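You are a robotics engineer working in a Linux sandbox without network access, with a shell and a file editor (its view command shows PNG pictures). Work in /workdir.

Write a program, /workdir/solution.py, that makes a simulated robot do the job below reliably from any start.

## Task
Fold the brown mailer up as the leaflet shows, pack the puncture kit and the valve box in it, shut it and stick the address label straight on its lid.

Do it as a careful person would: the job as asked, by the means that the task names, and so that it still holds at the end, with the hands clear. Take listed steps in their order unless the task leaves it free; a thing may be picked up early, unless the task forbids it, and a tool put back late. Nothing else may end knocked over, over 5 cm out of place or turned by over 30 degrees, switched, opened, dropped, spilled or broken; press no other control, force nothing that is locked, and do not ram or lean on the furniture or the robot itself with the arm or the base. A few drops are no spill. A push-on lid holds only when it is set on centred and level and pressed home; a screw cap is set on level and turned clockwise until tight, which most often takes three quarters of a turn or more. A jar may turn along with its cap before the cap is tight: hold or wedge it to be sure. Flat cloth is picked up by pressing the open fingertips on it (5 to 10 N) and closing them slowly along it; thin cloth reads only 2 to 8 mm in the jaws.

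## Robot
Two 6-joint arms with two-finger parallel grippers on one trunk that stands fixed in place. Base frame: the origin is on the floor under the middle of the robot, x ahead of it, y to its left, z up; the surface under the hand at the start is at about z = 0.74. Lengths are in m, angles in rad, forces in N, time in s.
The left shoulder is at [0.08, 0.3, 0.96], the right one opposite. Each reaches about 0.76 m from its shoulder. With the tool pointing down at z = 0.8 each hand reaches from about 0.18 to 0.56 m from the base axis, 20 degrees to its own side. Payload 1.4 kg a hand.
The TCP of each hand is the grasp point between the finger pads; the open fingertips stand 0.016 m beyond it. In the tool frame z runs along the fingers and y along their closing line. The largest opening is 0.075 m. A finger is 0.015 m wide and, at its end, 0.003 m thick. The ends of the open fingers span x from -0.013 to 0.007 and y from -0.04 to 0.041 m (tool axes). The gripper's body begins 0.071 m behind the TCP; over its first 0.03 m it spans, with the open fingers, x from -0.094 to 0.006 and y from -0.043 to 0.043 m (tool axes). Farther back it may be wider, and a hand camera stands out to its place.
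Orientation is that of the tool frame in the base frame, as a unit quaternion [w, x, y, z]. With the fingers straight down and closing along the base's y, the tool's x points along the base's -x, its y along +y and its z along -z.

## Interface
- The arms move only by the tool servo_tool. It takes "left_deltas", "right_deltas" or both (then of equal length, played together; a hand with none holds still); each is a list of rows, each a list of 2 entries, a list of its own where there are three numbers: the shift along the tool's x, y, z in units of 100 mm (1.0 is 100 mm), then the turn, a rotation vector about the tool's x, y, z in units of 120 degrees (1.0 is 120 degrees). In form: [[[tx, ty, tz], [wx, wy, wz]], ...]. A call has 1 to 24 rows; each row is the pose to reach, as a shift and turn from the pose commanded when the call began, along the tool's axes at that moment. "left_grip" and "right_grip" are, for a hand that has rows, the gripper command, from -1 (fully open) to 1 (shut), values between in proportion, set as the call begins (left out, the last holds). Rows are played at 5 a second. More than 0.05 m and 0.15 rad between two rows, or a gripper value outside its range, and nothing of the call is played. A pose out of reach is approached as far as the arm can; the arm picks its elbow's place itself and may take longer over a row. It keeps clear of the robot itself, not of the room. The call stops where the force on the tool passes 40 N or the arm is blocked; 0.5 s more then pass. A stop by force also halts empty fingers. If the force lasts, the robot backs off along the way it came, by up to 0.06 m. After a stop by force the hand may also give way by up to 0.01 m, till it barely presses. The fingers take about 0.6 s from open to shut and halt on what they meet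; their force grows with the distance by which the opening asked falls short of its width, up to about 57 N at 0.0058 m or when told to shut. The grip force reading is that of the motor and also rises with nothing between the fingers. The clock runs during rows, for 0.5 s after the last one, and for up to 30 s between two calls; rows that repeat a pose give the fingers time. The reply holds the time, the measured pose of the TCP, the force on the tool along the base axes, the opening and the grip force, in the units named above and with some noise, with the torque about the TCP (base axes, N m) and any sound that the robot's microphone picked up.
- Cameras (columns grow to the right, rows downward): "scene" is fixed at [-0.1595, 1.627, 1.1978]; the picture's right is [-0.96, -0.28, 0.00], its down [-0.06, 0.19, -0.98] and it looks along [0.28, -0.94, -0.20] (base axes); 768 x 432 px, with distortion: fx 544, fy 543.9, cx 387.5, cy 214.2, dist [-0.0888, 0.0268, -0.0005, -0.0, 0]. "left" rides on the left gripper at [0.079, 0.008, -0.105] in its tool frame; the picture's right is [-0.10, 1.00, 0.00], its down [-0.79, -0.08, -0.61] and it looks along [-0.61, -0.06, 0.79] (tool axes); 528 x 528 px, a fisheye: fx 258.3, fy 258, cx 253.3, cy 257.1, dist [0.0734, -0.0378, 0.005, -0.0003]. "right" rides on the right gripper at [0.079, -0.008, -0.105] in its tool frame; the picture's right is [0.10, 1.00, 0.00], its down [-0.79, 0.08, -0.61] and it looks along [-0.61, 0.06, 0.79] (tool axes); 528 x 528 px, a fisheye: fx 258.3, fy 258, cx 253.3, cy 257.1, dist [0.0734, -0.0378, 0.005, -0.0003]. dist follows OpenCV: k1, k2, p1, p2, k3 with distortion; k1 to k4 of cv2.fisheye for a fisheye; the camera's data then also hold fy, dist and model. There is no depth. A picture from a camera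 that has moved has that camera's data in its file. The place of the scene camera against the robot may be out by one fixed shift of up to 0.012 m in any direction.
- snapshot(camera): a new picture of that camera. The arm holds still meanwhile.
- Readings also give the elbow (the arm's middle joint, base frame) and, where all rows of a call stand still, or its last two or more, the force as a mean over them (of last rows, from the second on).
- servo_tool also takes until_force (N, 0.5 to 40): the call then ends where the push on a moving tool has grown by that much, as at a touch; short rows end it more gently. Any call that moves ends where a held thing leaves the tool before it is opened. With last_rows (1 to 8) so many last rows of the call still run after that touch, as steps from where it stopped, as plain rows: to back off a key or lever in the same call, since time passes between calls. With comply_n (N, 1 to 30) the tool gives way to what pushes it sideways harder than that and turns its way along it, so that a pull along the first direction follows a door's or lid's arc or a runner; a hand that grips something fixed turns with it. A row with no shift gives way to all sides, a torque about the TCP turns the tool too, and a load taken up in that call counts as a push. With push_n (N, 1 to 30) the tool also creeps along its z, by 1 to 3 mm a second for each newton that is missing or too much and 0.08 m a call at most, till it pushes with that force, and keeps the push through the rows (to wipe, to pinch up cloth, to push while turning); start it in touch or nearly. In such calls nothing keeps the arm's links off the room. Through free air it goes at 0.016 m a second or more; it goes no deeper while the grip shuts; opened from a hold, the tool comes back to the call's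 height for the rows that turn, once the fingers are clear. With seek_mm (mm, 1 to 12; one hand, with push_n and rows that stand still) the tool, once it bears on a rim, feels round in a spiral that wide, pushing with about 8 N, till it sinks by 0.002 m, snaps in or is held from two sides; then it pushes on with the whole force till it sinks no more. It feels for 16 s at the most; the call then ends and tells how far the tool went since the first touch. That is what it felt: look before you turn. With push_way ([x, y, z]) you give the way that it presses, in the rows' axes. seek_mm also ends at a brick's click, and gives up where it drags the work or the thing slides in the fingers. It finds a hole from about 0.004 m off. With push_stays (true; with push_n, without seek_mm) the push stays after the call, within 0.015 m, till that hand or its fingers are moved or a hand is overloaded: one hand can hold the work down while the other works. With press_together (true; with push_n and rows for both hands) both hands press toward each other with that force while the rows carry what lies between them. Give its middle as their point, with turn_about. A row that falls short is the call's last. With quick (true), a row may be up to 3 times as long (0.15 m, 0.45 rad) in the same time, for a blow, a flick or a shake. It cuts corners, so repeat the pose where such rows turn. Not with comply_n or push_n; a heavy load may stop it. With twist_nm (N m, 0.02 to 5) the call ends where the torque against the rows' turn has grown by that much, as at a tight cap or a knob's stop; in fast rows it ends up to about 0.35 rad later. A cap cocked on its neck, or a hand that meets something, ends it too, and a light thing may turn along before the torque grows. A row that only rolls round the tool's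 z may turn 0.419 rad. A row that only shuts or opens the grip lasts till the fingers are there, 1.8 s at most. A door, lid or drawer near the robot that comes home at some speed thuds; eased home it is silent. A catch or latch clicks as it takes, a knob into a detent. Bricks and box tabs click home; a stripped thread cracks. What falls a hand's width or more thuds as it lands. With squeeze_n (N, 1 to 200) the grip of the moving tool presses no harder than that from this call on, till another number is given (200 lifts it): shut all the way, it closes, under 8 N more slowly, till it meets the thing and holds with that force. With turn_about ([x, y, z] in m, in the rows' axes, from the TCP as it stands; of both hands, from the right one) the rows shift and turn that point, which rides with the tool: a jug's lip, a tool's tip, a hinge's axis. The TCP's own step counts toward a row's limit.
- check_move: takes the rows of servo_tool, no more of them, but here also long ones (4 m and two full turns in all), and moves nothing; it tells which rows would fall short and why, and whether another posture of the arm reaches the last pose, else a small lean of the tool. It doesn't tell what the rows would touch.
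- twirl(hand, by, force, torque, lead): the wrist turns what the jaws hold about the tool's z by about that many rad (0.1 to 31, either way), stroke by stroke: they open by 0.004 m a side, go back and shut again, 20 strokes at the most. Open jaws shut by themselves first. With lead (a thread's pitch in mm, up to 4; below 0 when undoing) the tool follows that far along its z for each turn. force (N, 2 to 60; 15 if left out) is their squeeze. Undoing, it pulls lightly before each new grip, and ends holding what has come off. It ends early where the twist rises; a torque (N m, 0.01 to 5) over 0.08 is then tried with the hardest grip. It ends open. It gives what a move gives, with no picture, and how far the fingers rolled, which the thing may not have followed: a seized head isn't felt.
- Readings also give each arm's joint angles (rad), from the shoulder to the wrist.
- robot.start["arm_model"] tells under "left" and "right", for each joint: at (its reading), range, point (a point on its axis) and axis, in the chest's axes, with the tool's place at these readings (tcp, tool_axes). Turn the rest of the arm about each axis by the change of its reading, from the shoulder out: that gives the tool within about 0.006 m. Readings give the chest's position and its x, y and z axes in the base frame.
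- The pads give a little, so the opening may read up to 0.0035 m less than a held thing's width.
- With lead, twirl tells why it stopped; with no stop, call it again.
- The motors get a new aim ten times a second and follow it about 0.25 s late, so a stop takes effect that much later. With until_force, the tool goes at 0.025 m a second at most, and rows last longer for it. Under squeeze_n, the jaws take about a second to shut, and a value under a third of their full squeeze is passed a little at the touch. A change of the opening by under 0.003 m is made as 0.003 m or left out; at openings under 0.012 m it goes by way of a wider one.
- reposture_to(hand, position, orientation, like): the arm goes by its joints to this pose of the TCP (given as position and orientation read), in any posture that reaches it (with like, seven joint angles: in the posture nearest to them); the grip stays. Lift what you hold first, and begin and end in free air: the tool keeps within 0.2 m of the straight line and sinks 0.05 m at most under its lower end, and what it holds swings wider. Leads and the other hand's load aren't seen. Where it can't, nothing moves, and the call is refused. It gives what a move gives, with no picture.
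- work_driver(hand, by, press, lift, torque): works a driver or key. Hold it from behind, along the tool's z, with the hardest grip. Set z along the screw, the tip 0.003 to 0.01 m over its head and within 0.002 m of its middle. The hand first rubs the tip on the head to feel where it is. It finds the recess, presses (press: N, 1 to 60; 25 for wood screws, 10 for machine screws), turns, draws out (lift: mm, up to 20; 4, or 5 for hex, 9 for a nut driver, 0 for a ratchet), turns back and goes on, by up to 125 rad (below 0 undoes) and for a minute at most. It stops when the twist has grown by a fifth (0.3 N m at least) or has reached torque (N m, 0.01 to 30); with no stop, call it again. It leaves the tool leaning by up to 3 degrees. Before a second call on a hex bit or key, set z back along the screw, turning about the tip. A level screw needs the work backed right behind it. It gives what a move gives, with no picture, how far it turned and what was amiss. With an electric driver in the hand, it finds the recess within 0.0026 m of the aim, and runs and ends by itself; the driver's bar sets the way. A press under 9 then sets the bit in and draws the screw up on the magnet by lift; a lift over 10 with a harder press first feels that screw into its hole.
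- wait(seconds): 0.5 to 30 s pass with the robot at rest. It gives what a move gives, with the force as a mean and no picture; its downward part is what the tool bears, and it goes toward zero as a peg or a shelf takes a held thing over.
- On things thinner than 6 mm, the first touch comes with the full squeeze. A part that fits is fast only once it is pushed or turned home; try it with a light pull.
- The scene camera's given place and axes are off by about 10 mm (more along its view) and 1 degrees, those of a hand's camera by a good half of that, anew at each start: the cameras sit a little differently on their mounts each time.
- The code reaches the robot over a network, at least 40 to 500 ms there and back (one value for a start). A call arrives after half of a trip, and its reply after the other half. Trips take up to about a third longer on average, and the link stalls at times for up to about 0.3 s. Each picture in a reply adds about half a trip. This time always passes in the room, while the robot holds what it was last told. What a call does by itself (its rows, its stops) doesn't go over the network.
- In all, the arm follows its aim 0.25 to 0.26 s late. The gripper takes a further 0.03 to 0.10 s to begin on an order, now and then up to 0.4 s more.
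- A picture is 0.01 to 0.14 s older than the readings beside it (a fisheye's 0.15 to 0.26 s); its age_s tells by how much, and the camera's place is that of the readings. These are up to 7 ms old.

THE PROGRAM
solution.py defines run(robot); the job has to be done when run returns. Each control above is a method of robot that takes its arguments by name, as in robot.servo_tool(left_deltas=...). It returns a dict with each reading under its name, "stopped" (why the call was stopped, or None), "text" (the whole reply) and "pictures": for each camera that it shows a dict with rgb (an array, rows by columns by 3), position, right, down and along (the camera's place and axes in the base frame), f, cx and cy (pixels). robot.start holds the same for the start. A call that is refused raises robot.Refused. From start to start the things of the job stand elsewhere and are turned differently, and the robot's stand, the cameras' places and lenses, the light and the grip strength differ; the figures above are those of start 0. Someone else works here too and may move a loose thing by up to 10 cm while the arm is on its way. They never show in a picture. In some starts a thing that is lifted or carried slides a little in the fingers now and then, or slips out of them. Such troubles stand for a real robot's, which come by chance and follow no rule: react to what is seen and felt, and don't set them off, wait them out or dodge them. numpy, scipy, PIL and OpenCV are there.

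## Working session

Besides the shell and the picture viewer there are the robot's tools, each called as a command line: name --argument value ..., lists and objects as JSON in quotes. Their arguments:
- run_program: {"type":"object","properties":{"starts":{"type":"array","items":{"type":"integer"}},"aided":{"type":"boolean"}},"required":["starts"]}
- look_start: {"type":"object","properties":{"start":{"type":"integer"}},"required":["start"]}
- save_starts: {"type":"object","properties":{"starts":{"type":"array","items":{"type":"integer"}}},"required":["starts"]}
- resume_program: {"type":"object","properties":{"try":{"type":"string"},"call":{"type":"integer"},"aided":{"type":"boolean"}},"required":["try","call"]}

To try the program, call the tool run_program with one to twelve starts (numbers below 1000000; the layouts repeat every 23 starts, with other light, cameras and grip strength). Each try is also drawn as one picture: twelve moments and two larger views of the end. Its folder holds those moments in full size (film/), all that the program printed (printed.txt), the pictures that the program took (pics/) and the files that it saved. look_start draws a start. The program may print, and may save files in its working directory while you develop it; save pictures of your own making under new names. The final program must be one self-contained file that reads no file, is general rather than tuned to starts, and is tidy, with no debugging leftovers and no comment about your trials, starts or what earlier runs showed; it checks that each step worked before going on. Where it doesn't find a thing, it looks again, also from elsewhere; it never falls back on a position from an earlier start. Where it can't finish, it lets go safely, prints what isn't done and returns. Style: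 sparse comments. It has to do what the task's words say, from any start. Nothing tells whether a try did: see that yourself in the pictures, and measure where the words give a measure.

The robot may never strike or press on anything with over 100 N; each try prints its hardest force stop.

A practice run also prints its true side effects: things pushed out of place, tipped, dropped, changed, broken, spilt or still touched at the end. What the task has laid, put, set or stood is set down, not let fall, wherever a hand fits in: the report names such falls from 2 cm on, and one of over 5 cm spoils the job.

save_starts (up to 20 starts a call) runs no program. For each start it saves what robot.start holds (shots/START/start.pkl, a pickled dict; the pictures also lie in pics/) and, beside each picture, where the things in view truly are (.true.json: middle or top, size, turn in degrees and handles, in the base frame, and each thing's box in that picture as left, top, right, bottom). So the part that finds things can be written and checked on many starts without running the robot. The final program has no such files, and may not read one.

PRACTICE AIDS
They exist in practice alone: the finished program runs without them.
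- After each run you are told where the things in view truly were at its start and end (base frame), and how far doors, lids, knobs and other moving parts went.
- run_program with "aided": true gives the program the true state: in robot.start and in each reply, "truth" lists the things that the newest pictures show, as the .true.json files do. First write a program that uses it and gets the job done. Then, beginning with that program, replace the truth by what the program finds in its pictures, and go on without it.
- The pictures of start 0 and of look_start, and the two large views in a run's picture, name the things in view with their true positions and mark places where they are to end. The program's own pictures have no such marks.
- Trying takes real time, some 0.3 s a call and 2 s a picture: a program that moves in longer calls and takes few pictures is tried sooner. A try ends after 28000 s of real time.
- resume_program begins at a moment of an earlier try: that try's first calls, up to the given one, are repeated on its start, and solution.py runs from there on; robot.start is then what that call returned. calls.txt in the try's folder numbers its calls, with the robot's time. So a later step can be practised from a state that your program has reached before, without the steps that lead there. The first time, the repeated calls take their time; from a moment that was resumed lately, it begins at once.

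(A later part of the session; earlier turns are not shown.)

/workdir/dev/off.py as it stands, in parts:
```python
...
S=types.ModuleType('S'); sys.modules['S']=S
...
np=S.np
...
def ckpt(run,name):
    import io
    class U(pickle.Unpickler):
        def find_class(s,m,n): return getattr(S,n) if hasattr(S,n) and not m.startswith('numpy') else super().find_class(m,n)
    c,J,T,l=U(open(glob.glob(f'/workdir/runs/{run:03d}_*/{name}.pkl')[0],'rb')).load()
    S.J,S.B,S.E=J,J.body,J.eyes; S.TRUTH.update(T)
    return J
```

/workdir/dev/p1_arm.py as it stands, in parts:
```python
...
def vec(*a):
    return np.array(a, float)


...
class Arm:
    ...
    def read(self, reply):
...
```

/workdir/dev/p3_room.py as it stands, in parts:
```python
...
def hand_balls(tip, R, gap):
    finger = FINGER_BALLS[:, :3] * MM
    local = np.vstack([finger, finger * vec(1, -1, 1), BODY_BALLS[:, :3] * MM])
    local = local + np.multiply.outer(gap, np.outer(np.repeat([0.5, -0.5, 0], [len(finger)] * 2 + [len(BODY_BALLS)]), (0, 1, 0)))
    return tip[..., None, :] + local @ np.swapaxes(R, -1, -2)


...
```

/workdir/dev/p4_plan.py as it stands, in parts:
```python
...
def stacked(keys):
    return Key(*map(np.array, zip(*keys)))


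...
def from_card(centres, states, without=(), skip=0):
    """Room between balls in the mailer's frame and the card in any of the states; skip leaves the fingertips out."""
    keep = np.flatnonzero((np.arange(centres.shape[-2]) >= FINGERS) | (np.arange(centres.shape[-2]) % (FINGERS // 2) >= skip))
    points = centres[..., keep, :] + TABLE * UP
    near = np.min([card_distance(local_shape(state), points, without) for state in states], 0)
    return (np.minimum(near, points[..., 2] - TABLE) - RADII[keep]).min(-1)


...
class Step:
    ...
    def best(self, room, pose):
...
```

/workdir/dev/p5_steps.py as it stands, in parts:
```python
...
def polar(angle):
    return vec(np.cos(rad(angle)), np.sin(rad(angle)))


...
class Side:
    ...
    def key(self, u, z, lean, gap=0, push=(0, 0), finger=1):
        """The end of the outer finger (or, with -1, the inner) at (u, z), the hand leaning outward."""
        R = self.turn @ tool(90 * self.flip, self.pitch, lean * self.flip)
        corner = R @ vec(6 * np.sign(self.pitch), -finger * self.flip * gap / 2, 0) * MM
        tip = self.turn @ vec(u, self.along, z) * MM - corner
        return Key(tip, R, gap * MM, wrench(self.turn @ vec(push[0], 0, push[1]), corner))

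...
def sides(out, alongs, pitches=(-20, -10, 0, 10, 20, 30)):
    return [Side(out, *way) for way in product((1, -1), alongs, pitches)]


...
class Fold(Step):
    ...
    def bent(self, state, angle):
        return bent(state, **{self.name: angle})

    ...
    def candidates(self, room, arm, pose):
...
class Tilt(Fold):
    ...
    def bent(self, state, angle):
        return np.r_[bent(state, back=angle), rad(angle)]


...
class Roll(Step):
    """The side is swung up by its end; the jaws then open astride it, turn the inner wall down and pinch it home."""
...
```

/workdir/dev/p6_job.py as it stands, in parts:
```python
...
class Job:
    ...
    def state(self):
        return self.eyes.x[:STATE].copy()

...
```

```bash
cd /workdir/dev && cat p6_job.py p0_dev.py x_common.py e15.py off.py lg.sh show.py; cat ../tmp/t1.py
```

```text
# ---------------------------------------------------------------- the job

class Job:
    def __init__(self, robot):
        self.body = Body(robot)
        self.eyes = Eyes(self.body)
        self.room = Room(self.body, self.eyes)

    @property
    def state(self):
        return self.eyes.x[:STATE].copy()

    def look(self, arm, reaches=(12, 8, 5, 3, 3)):
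        view = self.eyes.view(arm)
        n = self.eyes.fit([view], reaches)
        report(self, n, [view])  # DEV
        return n

    def follow(self, arm, keys, speed, grip=None, **options):
        turn = rz(self.state[2])
        path = [(*placed(key, self.state), key.push @ turn.T) for key in keys]
        return self.body.play({arm: path}, speed, {arm: 1 - 2 * keys[0].gap / WIDE if grip is None else grip}, **options)

    def bear(self, arm, keys, speed=0.05, most=20):
        """Follow the keys against a resistance, pushing harder or softer than they say as it turns out to need."""
        extra = 0
        for key in keys:
            force = np.clip(norm(key.push[0]) + extra, 0.01, most)
            self.follow(arm, [key._replace(push=key.push * force / norm(key.push[0]))], speed)
            extra = force + np.clip(0.8 * arm.shortfall(unit(arm.push[0])), -3, 3) - norm(key.push[0])
            log("    bear %.1f" % force)  # DEV
        return force

    def dwell(self, seconds):
        self.body.take(self.body.robot.wait(seconds=seconds))

    def approach(self, arm, key):
        """Bring the hand to a key in free air, and set it right by a look from there."""
        self.room.go(arm, *placed(key, self.state), key.gap)
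        self.body.settle(arm)
        self.look(arm)
        self.follow(arm, [key], 0.03)
        self.body.settle(arm)

    def park(self, arm):
        if norm(arm.aim[0] - self.room.home(arm)[0]) > 0.02:
            self.room.go(arm, *self.room.home(arm))
        if arm.adrift:
            self.body.resync(arm)

    def hold(self, arm, seat):
        above = slack(seat)._replace(tip=seat.tip + 10 * MM * UP)
        if self.eyes.rocked:
            self.room.go(arm, *placed(above._replace(tip=seat.tip + 60 * MM * UP), self.state), 0)
            self.follow(arm, [above], 0.03)
            self.eyes.rocked = False
        self.approach(arm, above)
        self.follow(arm, [slack(seat), seat], 0.02)
        self.eyes.moved()

    def leave(self, arm, by=20 * MM * UP):
        tip, R = arm.aim
        self.body.play({arm: [(tip, R), (tip + by, R)]}, 0.05)
        self.eyes.moved(2 * MM, 1)

    def slide(self, goal, keys):
        """Slide the mailer under a fingertip of each hand."""
        arms, start = self.body.arms, self.state[:3]
        self.park(arms[1])
        for arm, key in zip(arms, keys):
            self.approach(arm, slack(key)._replace(tip=key.tip + 10 * MM * UP))

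        def both(poses, lift, press, speed):
            self.body.play({arm: [(tip + lift * UP, R, wrench(-press * UP)) for tip, R in zip(*placed(key, poses))]
                            for arm, key in zip(arms, keys)}, speed)

        both(start[None], 0, 0, 0.02)
        both(start[None], 0, 5, 0.02)
        both(between(start, goal, 12), 0, 5, 0.06)
        both(goal[None], 0, 0, 0.03)
        both(goal[None], 0.02, 0, 0.04)
        self.eyes.moved(8 * MM, 4, goal)
        self.eyes.fit([self.eyes.view(arm) for arm in arms], (30, 20, 12, 8, 5, 3, 3))
        report(self, 0)  # DEV
        log("  slid to", self.state[:2] * 1e3, deg(self.state[2]), "goal", goal[:2] * 1e3, deg(goal[2]))  # DEV

    def make_room(self, options, later):
        """Slide the mailer, if need be, to where the step can be done."""
        goal = None
        for _ in range(14):
            plan = options.best(self.room, self.state)
            floor = Floor(self.room, self.state)
            if plan.score > 0.8 * ENOUGH:
                break
            if goal is None or not np.isfinite(floor.cost[goal]):
                hope, goal = floor.place_for(options, later)
                log("  place", plan.score, hope, floor.poses[goal, :2] * 1e3, deg(floor.poses[goal, 2]))  # DEV
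            if goal is None or plan.score > hope - 3 * MM or travel(floor.start, floor.poses[goal]) < 0.008:
                break
            for most in (0.22, 0.14, 0.08, 0.04):
                stop = floor.next_stop(goal, most)
                score, keys = sliders(self.room, self.state, stop)
                if score > 0.012:
                    break
            log("  sliders", most, score, [k.tip * 1e3 for k in keys])  # DEV
            self.slide(stop, keys)
        return plan

    def perform(self, step, later=()):
        plan = step.best(self.room, self.state)
        log("PLAN", step.name, "%.1f" % (plan.score * 1e3), plan.arm.name, describe(step, plan))  # DEV
        holder = self.room.other(plan.arm)
        if plan.seat:
            self.park(plan.arm)
            self.hold(holder, plan.seat)
        else:
            self.park(holder)
        step.do(self, plan.arm, plan.way)
        sync(self)  # DEV
        if plan.seat:
            self.park(plan.arm)
            self.leave(holder, -0.03 * holder.aim[1][:, 2])
        self.eyes.rocked = isinstance(step, Tilt)


# DEV-ONLY helpers
import pickle, time
np.set_printoptions(precision=1, suppress=True, linewidth=220)
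LOG = open("log.txt", "w")
REC = []
TRUTH = {}
CALLS = [0]
def log(*a): print(*a, file=LOG, flush=True)
def trace(body, arms):
    r = body.reply
    sh = E.shape if "E" in globals() else None
    for arm in arms:
        p, R = arm.pose
        RM = rz(E.x[2])
        log(CALLS[0], arm.name[0], RM.T @ (p - [E.x[0], E.x[1], TABLE]) * 1e3, "e", RM.T @ (p - arm.aim[0]) * 1e3, "F", np.round(RM.T @ arm.force), "g %.1f/%.0f" % (arm.gap * 1e3, r[arm.name + "_grasp_force"]), ("w" + str(deg(RM.T @ rotvec(R @ arm.aim[1].T)))) if norm(rotvec(R @ arm.aim[1].T)) > 0.025 else "", angles(r) if arm is arms[-1] else "")
        REC.append((CALLS[0], arm.name, inverse(arm.side, *arm.command), arm.q.copy(), arm.way.copy(), arm.lead.copy(), arm.push.copy(), arm.force.copy()))
    extra = [l for l in r["text"].split("\n") if not l.startswith(("time_s", "left_", "right_", "chest", "left joints", "stops so far", "right joints", "head pan"))]
    if extra or r["stopped"]: log("   !!", r["stopped"], extra)
TNAME = {"front wall": "front", "back wall": "back", "lid": "lid", "tuck flap": "tuck"}
for s_, e_ in (("right", "_r"), ("left", "_l")):
    for a_, b_ in (("front ear", "front_ear"), ("back ear", "back_ear"), ("outer wall", "outer"), ("wall top", "top"), ("inner wall", "inner"), ("lid wing", "wing")): TNAME[s_ + " " + a_] = b_ + e_
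LASTT = {}
def angles(r):
    out = []
    for t in r.get("truth") or []:
        if t["name"][13:] in TNAME:
            k, v = TNAME[t["name"][13:]], round(t["now"])
            if abs(LASTT.get(k, 0) - v) >= 1: out.append(f"{k}={v}"); LASTT[k] = v
        elif t["name"] in ("brown mailer", "puncture kit", "valve box", "address label"):
            v = (round(t["centre"][0] * 1e3), round(t["centre"][1] * 1e3), round(t["centre"][2] * 1e3), round(t["yaw"]), t["tilt"])
            if LASTT.get(t["name"]) != v: out.append(f"{t['name'].split()[-1]}={v}"); LASTT[t["name"]] = v
    return " ".join(out)
class Spy:
    def __init__(s, robot):
        s.robot = robot; s.start = robot.start; s.Refused = robot.Refused; s.note(robot.start)
    def note(s, r):
        for t in r.get("truth") or []: TRUTH[TNAME.get(t["name"][13:], t["name"]) if t["name"].startswith("brown") else t["name"]] = t
    def __getattr__(s, name):
        def call(**kw):
            r = getattr(s.robot, name)(**kw); CALLS[0] += 1; s.note(r)
            if name == "snapshot":
                log(CALLS[0], "snap", kw["camera"], angles(r))
            return r
        return call
def true_pose():
    t = TRUTH["brown mailer"]; return vec(t["centre"][0], t["centre"][1], rad(t["yaw"]))


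RESUME = None
def tilt(R): return "b", np.round(-R[:, 2], 2).tolist(), "cam", np.round(R[:, 0], 2).tolist()
def describe(step, plan):
    w = plan.way
    out = {k: v for k, v in vars(w).items() if np.isscalar(v)} if hasattr(w, "__dict__") else " ".join("%d/%d/%d" % hpl(R) for R in w[0].R)
    return f"{out} seat {np.round(plan.seat.tip * 1e3)} {hpl(plan.seat.R)}" if plan.seat is not None else out
def hpl(R):
    h, l, p = Rotation.from_matrix(R @ DOWN.T).as_euler("ZXY", degrees=True); return round(h), round(-p), round(l)
def overlay(J, view):
    im = np.clip(view.rgb[..., ::-1], 0, 255).astype(np.uint8); im = cv2.resize(im, None, fx=2, fy=2, interpolation=cv2.INTER_CUBIC)
    k, pts, pix, nor, beh = J.eyes.shape.edges(view)
    for p, b in zip(pix, beh): cv2.circle(im, (int(round(p[0] * 2 + 0.5)), int(round(p[1] * 2 + 0.5))), 1, (0, 255, 0) if b < 0 else (255, 128, 0), -1)
    tip, R = view.arm.pose
    for s in (1, -1):
        for x in (-6, 6):
            p = view.project(tip + R @ vec(x * MM, s * view.gap / 2, 0)); cv2.circle(im, (int(round(p[0] * 2 + 0.5)), int(round(p[1] * 2 + 0.5))), 2, (0, 0, 255), -1)
    return im[::-1, ::-1]
def report(job, n, views=()):
    for v in views: cv2.imwrite("ov_%03d_%s.jpg" % (CALLS[0], v.arm.name[0]), overlay(job, v))
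    x = job.eyes.x; t = true_pose() if "brown mailer" in TRUTH else x[:3]
    bad = {k: (round(job.eyes.angle(k)), round(TRUTH[k]["now"])) for k in NAMES[1:] if k in TRUTH and abs(job.eyes.angle(k) - TRUTH[k]["now"]) > 2.5}
    log("  fit", n, "off", (x[:2] - t[:2]) * 1e3, "%.1f" % ((deg(x[2] - t[2]) + 180) % 360 - 180), bad)
def sync(job):
    peek()
    job.eyes.expect(3, **{k: TRUTH[k]["now"] for k in NAMES[1:] if k in TRUTH and abs(job.eyes.angle(k) - TRUTH[k]["now"]) > 2})
    t = true_pose(); turn, shift = job.offset
    job.eyes.moved(2 * MM, 1, np.r_[(rz(turn) @ np.r_[t[:2], 0])[:2] + shift, t[2] + turn])
    log("  SYNC", {k: round(job.eyes.angle(k)) for k in NAMES[1:] if abs(job.eyes.angle(k)) > 2})
def peek(camera="scene"):
    B.robot.snapshot(camera=camera)
def mark(name):
    J.body.robot = None
    import sys, types
    m = sys.modules.setdefault(Job.__module__, types.ModuleType(Job.__module__))
    for k, v in list(globals().items()):
        if isinstance(v, type) and not hasattr(m, k): setattr(m, k, v)
    pickle.dump((CALLS[0], J, dict(TRUTH), dict(LASTT)), open(name + ".pkl", "wb"))
    J.body.robot = SPY
    print("mark", name, CALLS[0]); log("MARK", name, CALLS[0])
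def calibrate():
    E.moved(3 * MM, 1, true_pose())
    t = TRUTH["address label"]; TRUTH["label feeder"] = dict(centre=vec(*t["centre"]) + rz(rad(t["yaw"])) @ vec(0, 0.026, 0), yaw=t["yaw"])
    for name, key, size in (("feeder", "label feeder", (0.125, 0.125, 0.08)), ("kit", "puncture kit", (0.095, 0.05, 0.016)), ("valves", "valve box", (0.085, 0.045, 0.016))):
        if key in TRUTH:
            t = TRUTH[key]; J.room.blocks[name] = Block(*t["centre"][:2], rad(t["yaw"]), size)
    views = [E.view(a, B.robot.start['pictures'][a.name]) for a in B.arms]
    E.fit(views, (30, 22, 16, 10, 6, 4, 3))
    for a, o in ((B.right, B.left), (B.left, B.right)):
        s = a.side
        J.park(o)
        for d, h, p, l in (((0.03, 0.04, 0.17), -20, 5, 0), ((0.05, 0.08, 0.1), -70, 15, 0), ((0, 0.05, 0.09), 20, 20, -20), ((0, 0.02, 0.05), -40, 20, 0)):
            t = vec(*E.x[:2], TABLE) + vec(d[0], s * d[1], d[2]); Rt = tool(s * h, p, s * l)
            while not a.reaches(t, Rt): t = t + 0.01 * unit(vec(0.25, s * 0.3, t[2]) - t)
            J.room.go(a, t, Rt, 0)
            J.look(a, (20, 14, 8, 5, 3, 3))
    t = true_pose(); turn = E.x[2] - t[2]; J.offset = turn, E.x[:2] - (rz(turn) @ np.r_[t[:2], 0])[:2]
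def run(robot):
    global B, E, J, SPY
    SPY = Spy(robot)
    if RESUME:
        import base64, io
        class U(pickle.Unpickler):
            def find_class(s, m, n): return globals()[n] if n in globals() and not m.startswith("numpy") else super().find_class(m, n)
        CALLS[0], J, t, l = U(io.BytesIO(base64.b64decode(RESUME))).load()
        TRUTH.update(t); LASTT.update(l); J.body.robot = SPY
    else:
        J = Job(SPY)
    B, E = J.body, J.eyes
    try: main()
    finally: pickle.dump(REC, open('rec.pkl', 'wb'))
BASE = list(product((-45, -20, 0, 20, 45), (10, 35)))
FRONT = ["front", "front_ear_l", "front_ear_r"]
def tilt_(): return Tilt(J.state, "back", FRONT, [[(0, x, -108, 1.5), (30, x, -106, 1.5), (82, x, -100, 1.5)] for x in (-35, 35)], list(product((-50, -25, 0, 25, 50), (88, 98))), 20, 0.03, 4)
def front(): return Fold(J.state, "front", FRONT, [[(0, x, -108, 4), (60, x, -106, 4.5), (135, x, -103, 5), (146, x, -103, 9)] for x in (-35, 35)], BASE, 24, 0.03)
def back(): return Fold(J.state, "back", ["back", "lid", "wing_l", "wing_r"], [[(30, s * 90, 168, 1.5), (60, s * 80, 160, 1.5), (95, s * 55, 135, 2), (125, s * 20, 105, 4), (146, s * 20, 105, 7)] for s in (-1, 1)], list(product((-115, 115), (-40, -15))), 14)
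def ear(name): return Ear(J.state, name)
def prise(end): return Prise(J.state, "top" + end, 0 if end == "_r" else 180, 141.7, 56.9, (0,), 42)
def main():
    if not RESUME: calibrate(); mark("cal")
    todo = [0, ("tilt", tilt_), ("front", front), ("back", back)] + [(n, partial(ear, n)) for n in ("front_ear_l", "front_ear_r", "back_ear_l", "back_ear_r")]
    for end in ("_r", "_l"): todo += [("prise" + end, partial(prise, end)), ("roll" + end, lambda end=end: Roll(J.state, end))]
    J.n = getattr(J, "n", 0); E.rocked = J.n == 2
    for name, make in todo[J.n:UPTO]:
        J.perform(make()); J.n += 1; mark(name)
UPTO = 10
# offline helpers: load solution as module with a fake robot
import pickle,sys,os,json,glob,time,types
os.chdir('/workdir/tmp')
S=types.ModuleType('S'); sys.modules['S']=S
exec(compile(open('/workdir/solution.py').read(),'solution.py','exec'),S.__dict__)
np=S.np
S.log=print
def truth(n):
    T={}
    for f in glob.glob(f'/workdir/shots/{n}/**/*.true.json',recursive=True):
        d=json.load(open(f))
        for t in (d if isinstance(d,list) else d['things']): T[t['name']]=t
    return T
def job(n,true=True):
    r=types.SimpleNamespace(start=pickle.load(open(f'/workdir/shots/{n}/start.pkl','rb')))
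    J=S.Job(r); T=truth(n)
    if true:
        t=T['address label']; T['label feeder']=dict(centre=np.array(t['centre'])+S.rz(np.radians(t['yaw']))@[0,0.026,0],yaw=t['yaw'])
        t=T['brown mailer']; J.eyes.moved(0.003,1,(t['centre'][0],t['centre'][1],np.radians(t['yaw'])))
        for name,key,size in (("feeder","label feeder",(0.125,0.125,0.08)),("kit","puncture kit",(0.095,0.05,0.016)),("valves","valve box",(0.085,0.045,0.016))):
            if key in T: J.room.blocks[name]=S.Block(*T[key]['centre'][:2],np.radians(T[key]['yaw']),size)
    return J,T
def why(J,arm,keys,st):
    q=S.inverse(arm.side,*S.placed(keys,st)); c=S.balls(arm.side,q,keys.gap)
    out={'lee':round(float(S.leeway(q).min()),2)}
    for n,d in [('shelf',S.SHELF.distance(c)-0.012),('table',np.where(np.arange(c.shape[-2])>=S.FINGERS,c[...,2]-S.TABLE,1))]+[(n,b.distance(c)) for n,b in J.room.blocks.items()]:
        d=d-S.RADII; i=np.unravel_index(d.argmin(),d.shape); 
        if d.min()<0.03: out[n]=(round(d.min()*1e3),tuple(map(int,i)))
    return out
def ckpt(run,name):
    import io
    class U(pickle.Unpickler):
        def find_class(s,m,n): return getattr(S,n) if hasattr(S,n) and not m.startswith('numpy') else super().find_class(m,n)
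    c,J,T,l=U(open(glob.glob(f'/workdir/runs/{run:03d}_*/{name}.pkl')[0],'rb')).load()
    S.J,S.B,S.E=J,J.body,J.eyes; S.TRUTH.update(T)
    return J
#!/bin/bash
# lg.sh [from-pattern] [max lines]
d=$(ls -d /workdir/runs/* | sort | tail -1); [ -n "$3" ] && d=$(ls -d /workdir/runs/$3*)
awk -v p="${1:-.}" '$0 ~ p {f=1} f' $d/log.txt | grep -v "^ *route\| snap [a-z]* $" | cut -c1-190 | sed 's/  */ /g' | head -${2:-80}
import sys,glob,cv2,numpy as np,os
def last(): return sorted(glob.glob('/workdir/runs/*'),key=lambda d:int(os.path.basename(d).split('_')[0]))[-1]
if __name__=='__main__':
    # show.py [run] [first] [last] [cols] [size]
    a=sys.argv[1:]+[None]*5
    d=last() if a[0] in (None,'-') else glob.glob(f'/workdir/runs/{int(a[0]):03d}_*')[0]
    fs=[f for f in sorted(glob.glob(d+'/pics/*.png')) if not os.path.basename(f).startswith('000')]
    fs=fs[int(a[1] or 0):int(a[2]) if a[2] not in (None,'-') else None]; cols=int(a[3] or 4); S=int(a[4] or 440)
    ims=[]
    for f in fs:
        im=cv2.imread(f)
        if 'scene' in f:
            im=im[:,120:552]
        else: im=im[::-1,::-1]
        im=cv2.resize(im,(S,S),interpolation=cv2.INTER_AREA); cv2.putText(im,os.path.basename(f)[:-4],(3,16),0,0.55,(0,255,255),1); ims.append(im)
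    while len(ims)%cols: ims.append(ims[0]*0)
    cv2.imwrite('/workdir/tmp/a.png',np.vstack([np.hstack(ims[i:i+cols]) for i in range(0,len(ims),cols)]))
    print(d,len(fs))
exec(open('/workdir/dev/off.py').read())
J=ckpt(42,'back_ear_r')
def show(n,st):
    t=time.time(); p=st.best(J.room,J.state); print(n,len(st.ways),round(p.score*1e3,1),p.arm and (p.arm.name,S.describe(st,p)),round(time.time()-t,1), st.merit.max()*1e3 if len(st.ways) else 0)
for e in ("_r","_l"): show('prise'+e,S.prise(e)); show('roll'+e,S.Roll(J.state,e))
```

```bash
cd /workdir && ls runs/042_start13 runs/042_start13/pics | head -60; ls tmp | head -50
```

```text
runs/042_start13:
back_ear_l.pkl
back_ear_r.pkl
calls.txt
film
film.png
front_ear_l.pkl
front_ear_r.pkl
log.txt
ov_120_r.jpg
ov_127_l.jpg
ov_148_l.jpg
ov_153_r.jpg
ov_171_r.jpg
ov_178_l.jpg
ov_197_l.jpg
ov_201_r.jpg
pics
printed.txt
rec.pkl
solution.py

runs/042_start13/pics:
155_right.json
155_right.png
163_left.json
163_left.png
177_scene.json
177_scene.png
186_left.json
186_left.png
192_right.json
192_right.png
206_scene.json
206_scene.png
212_right.json
212_right.png
219_left.json
219_left.png
233_scene.json
233_scene.png
240_left.json
240_left.png
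244_right.json
244_right.png
258_scene.json
258_scene.png
a.png
b.png
blank.png
cams.pkl
col.pkl
log.txt
m0.png
m12.png
m16.png
m4.png
m8.png
scenes.png
t1.py
t2.py
t3.py
t4.py
t5.py
t6.py
t7.py
t8.py
```

View /workdir/start0/pics/000_scene.png

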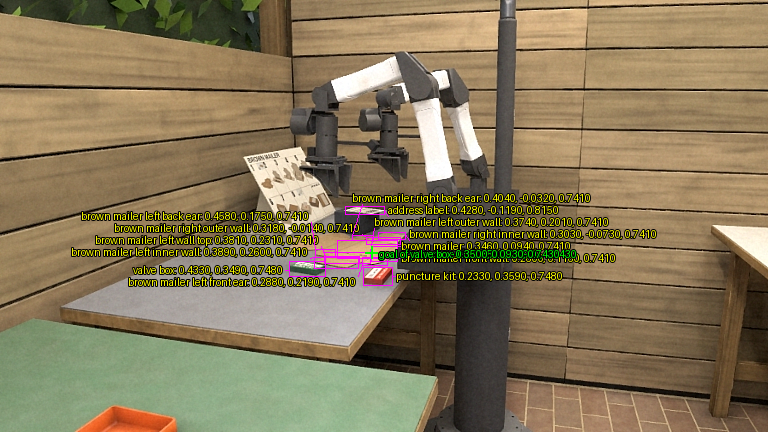

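```bash
cd /workdir/dev && python3 show.py 42 8 - 2 600 && cat ../tmp/t1.py >/dev/null && python3 ../tmp/t1.py
```

```text
/workdir/runs/042_start13 4
prise_r 0 -1000.0 None 0.0 0
roll_r 21 -0.5 ('right', "{'flip': 1, 'along': 0, 'pitch': 30} seat [-15.  30.   7.] (0, 40, 0)") 0.1 20.0
prise_l 0 -1000.0 None 0.0 0
roll_l 21 -36.3 ('left', "{'flip': -1, 'along': 10, 'pitch': -10} seat [ 21. -24.   5.] (90, 20, 15)") 0.1 20.0
```

View /workdir/tmp/a.png

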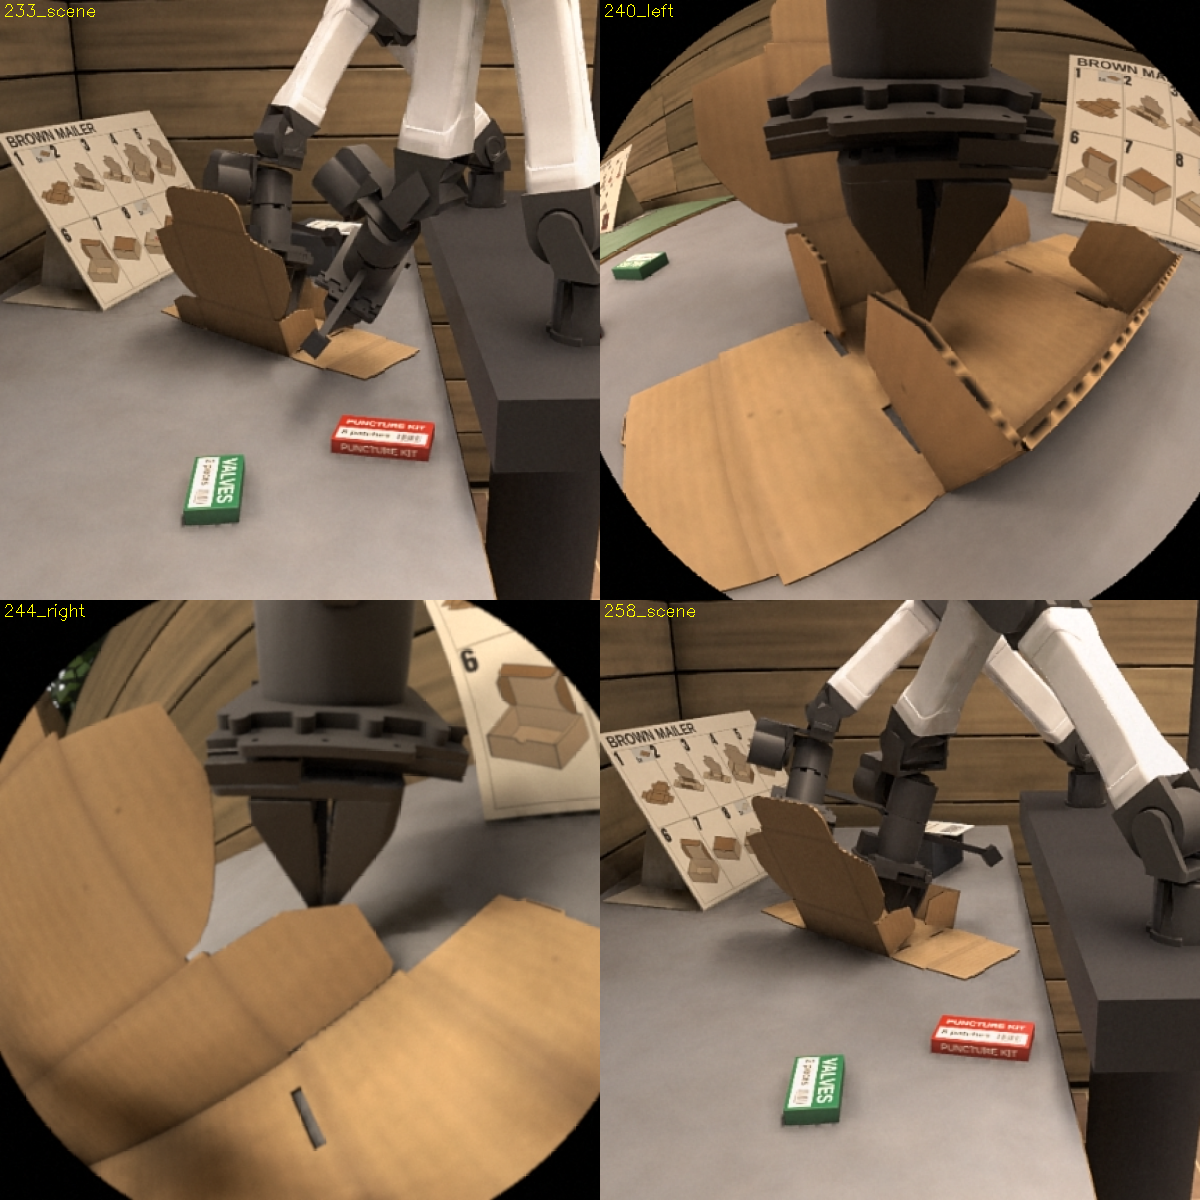

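```bash
cd /workdir/dev && cp -r /workdir/dev /workdir/dev_bak2 && cat > ../tmp/t1.py <<'EOF'
exec(open('/workdir/dev/off.py').read())
J=ckpt(42,'back_ear_r')
print({k:(np.round(b.centre,3),round(np.degrees(b.yaw))) for k,b in J.room.blocks.items()}, J.state[:2], np.degrees(J.state[2:]))
def on_wall(way, angle, height=28, gap=3, press=0):
    return way.key(*(S.vec(61.5, 1.5) + height * S.polar(angle)), 90 - angle, gap, (0, -press), 0)
ways=S.sides(-90,(-45,-25,0,25,45),(-45,-30,-15,0,15,30,45))
st=S.bent(J.state,front=90,back=72)
for blocks in (dict(J.room.blocks),{}):
  J.room.blocks=blocks
  r=S.Roll(st,"_r")
  seats=S.stacked([on_wall(w,90,gap=10,press=12) for w in ways])
  room=S.from_card(S.hand_balls(*seats[:3]), r.states, ["front"], skip=3)
  r.seats,r.seat_room=seats,2*room
  print([(w.flip,w.along,w.pitch,round(m*1e3)) for w,m in zip(r.ways,r.merit)][::3])
  for yaw in (-135,-112,-90,-67,-45):
    print('yaw',yaw)
    for x in (0.34,0.38,0.42,0.46,0.5):
        row=[]
        for y in (0.25,0.2,0.15,0.1,0.05,0,-0.05,-0.1):
            pose=np.r_[x,y,np.radians(yaw),st[3:]]
            p=r.best(J.room,pose); c=max(f[0] for a in J.body.arms for f in r.candidates(J.room,a,pose))
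            row.append("%3d/%3d"%(max(-99,p.score*1e3),max(-99,c*1e3)))
        print(x,' '.join(row))
EOF
python3 ../tmp/t1.py
```

```text
{'feeder': (array([ 0.3, -0.3,  0.8]), -114), 'kit': (array([0.2, 0.3, 0.7]), 168), 'valves': (array([0.4, 0.4, 0.7]), 95)} [ 0.4 -0. ] [-37.7  72.3  67.4   0.    0.   95.8  91.6   0.    0.    0.   -0.   94.6  91.2   0.   -0.    0.    0. ]
[(1, -10, 0, 19), (-1, 10, -10, 19), (1, 0, 20, 18), (1, 0, 30, 17), (-1, -10, -10, 10), (-1, 10, -20, 4)]
yaw -135
0.34 -43/-43 -43/-43 -43/-43 -43/-43 -43/-43 -43/-43 -43/-43 -43/-43
0.38 -35/-35 -35/-35 -35/-35 -35/-35 -35/-35 -35/-35 -35/-35 -35/-35
0.42 -22/-22 -22/-22 -22/-22 -22/-22 -22/-22 -22/-22 -22/-22 -22/-22
0.46   0/ 16   0/ 18   9/ 18  10/ 18  10/ 18   5/ 16  -6/  2  -7/  0
0.5 -50/ 24   0/ 23   0/ 23  10/ 22  10/ 22   4/ 18  -5/  7 -12/  0
yaw -112
0.34 -21/-21 -21/-21 -21/-21 -21/-21 -21/-21 -27/-27 -35/-35 -35/-35
0.38  -1/  2   2/  6   5/  6   7/  7   0/  0 -10/-10 -13/-13 -13/-13
0.42   0/ 23   3/ 22  21/ 21  23/ 23  18/ 18 -15/  0 -15/ -2 -15/-15
0.46   0/ 23   0/ 22  19/ 20  22/ 22  23/ 23 -13/  0 -15/  0 -15/  0
0.5   0/ 22   0/ 21  12/ 20  20/ 20  22/ 22   4/  4 -15/  0 -11/  0
yaw -90
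0.34  16/ 21  21/ 21  23/ 23  24/ 24   9/  9 -15/-15 -15/-15 -15/-15
0.38  12/ 21  20/ 20  22/ 22  23/ 23  21/ 21 -15/-15 -15/-15 -14/-14
0.42   0/ 20  20/ 20  21/ 21  23/ 23  21/ 21  -4/ -4  -8/ -8  -6/ -6
0.46   0/ 17  13/ 13  20/ 20  22/ 22  22/ 22   2/  2   0/  0  -3/ -3
0.5   0/  6   0/  0  18/ 18  21/ 21  22/ 22   5/  5  -1/ -1  -2/ -2
yaw -67
0.34  17/ 20  13/ 21  15/ 22  16/ 23   7/  7  -4/ -4  -4/ -4  -6/ -6
0.38  16/ 16  21/ 21  22/ 22  23/ 23  21/ 21  -4/ -4  -3/ -3   0/  0
0.42   3/  3  20/ 20  21/ 21  22/ 22  22/ 22   2/  2   9/  9  13/ 13
0.46   0/  0  13/ 13  20/ 20  21/ 21  21/ 21  16/ 16  16/ 16  20/ 20
0.5   0/  0   0/  0  15/ 15  20/ 20  20/ 20  20/ 20  20/ 20  15/ 15
yaw -45
0.34  -5/ 17  -5/ 20  -1/ 20   3/ 21   9/ 21  10/ 14   8/  8  12/ 15
0.38   0/  0   9/  9  12/ 15  16/ 18  16/ 19  16/ 17  17/ 17   1/  1
0.42   0/  0   0/  0   0/  0   0/  0   0/  0   0/  0   0/  0  -3/ -3
0.46   0/  0   0/  0   0/  0   0/  0   0/  0   0/  0   0/  0  -1/ -1
0.5   0/  0   0/  0   0/  0   0/  0   0/  0   0/  0   0/  0   0/  0
[(1, -10, 0, 19), (-1, 10, -10, 19), (1, 0, 20, 18), (1, 0, 30, 17), (-1, -10, -10, 10), (-1, 10, -20, 4)]
yaw -135
0.34 -43/-43 -43/-43 -43/-43 -43/-43 -43/-43 -43/-43 -43/-43 -43/-43
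0.38 -35/-35 -35/-35 -35/-35 -35/-35 -35/-35 -35/-35 -35/-35 -35/-35
0.42 -22/-22 -22/-22 -22/-22 -22/-22 -22/-22 -22/-22 -22/-22 -22/-22
0.46   0/ 16   0/ 18   9/ 18  10/ 18  10/ 18  10/ 18   9/  9   9/  9
0.5 -50/ 24   0/ 23   0/ 23  10/ 22  10/ 22  19/ 23  13/ 24  -2/ 24
yaw -112
0.34 -21/-21 -21/-21 -21/-21 -21/-21 -21/-21 -27/-27 -35/-35 -35/-35
0.38  -1/  2   2/  6   5/  6   7/  7   2/  2   2/  2   2/  2   2/  2
0.42   0/ 23   3/ 22  21/ 21  23/ 23  23/ 23  24/ 24  24/ 24  23/ 23
0.46   0/ 23   0/ 22  19/ 20  22/ 22  23/ 23  23/ 23  24/ 24  24/ 24
0.5   0/ 22   0/ 21  12/ 20  20/ 20  22/ 22  23/ 23  23/ 23  22/ 23
yaw -90
0.34  16/ 21  21/ 21  23/ 23  24/ 24  24/ 24  24/ 24  24/ 24  23/ 23
0.38  12/ 21  20/ 20  22/ 22  23/ 23  24/ 24  24/ 24  24/ 24  24/ 24
0.42   0/ 20  20/ 20  21/ 21  23/ 23  23/ 23  24/ 24  24/ 24  24/ 24
0.46   0/ 17  13/ 13  20/ 20  22/ 22  23/ 23  23/ 23  23/ 23  23/ 23
0.5   0/  6   0/  0  18/ 18  21/ 21  22/ 22  22/ 22  23/ 23  23/ 23
yaw -67
0.34  17/ 20  13/ 21  15/ 22  16/ 23  18/ 23  23/ 23  23/ 23  23/ 23
0.38  16/ 16  21/ 21  22/ 22  23/ 23  23/ 23  23/ 23  23/ 23  23/ 23
0.42   3/  3  20/ 20  21/ 21  22/ 22  22/ 22  22/ 22  22/ 22  21/ 21
0.46   0/  0  13/ 13  20/ 20  21/ 21  21/ 21  21/ 21  21/ 21  20/ 20
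0.5   0/  0   0/  0  15/ 15  20/ 20  20/ 20  20/ 20  20/ 20  15/ 15
yaw -45
0.34  -5/ 17  -5/ 20  -1/ 20   3/ 21   9/ 21  10/ 21  12/ 21  12/ 20
0.38   0/  0   9/  9  12/ 15  16/ 18  16/ 19  16/ 19  17/ 17  12/ 12
0.42   0/  0   0/  0   0/  0   0/  0   0/  0   0/  0   0/  0  -3/ -3
0.46   0/  0   0/  0   0/  0   0/  0   0/  0   0/  0   0/  0  -1/ -1
0.5   0/  0   0/  0   0/  0   0/  0   0/  0   0/  0   0/  0   0/  0
```

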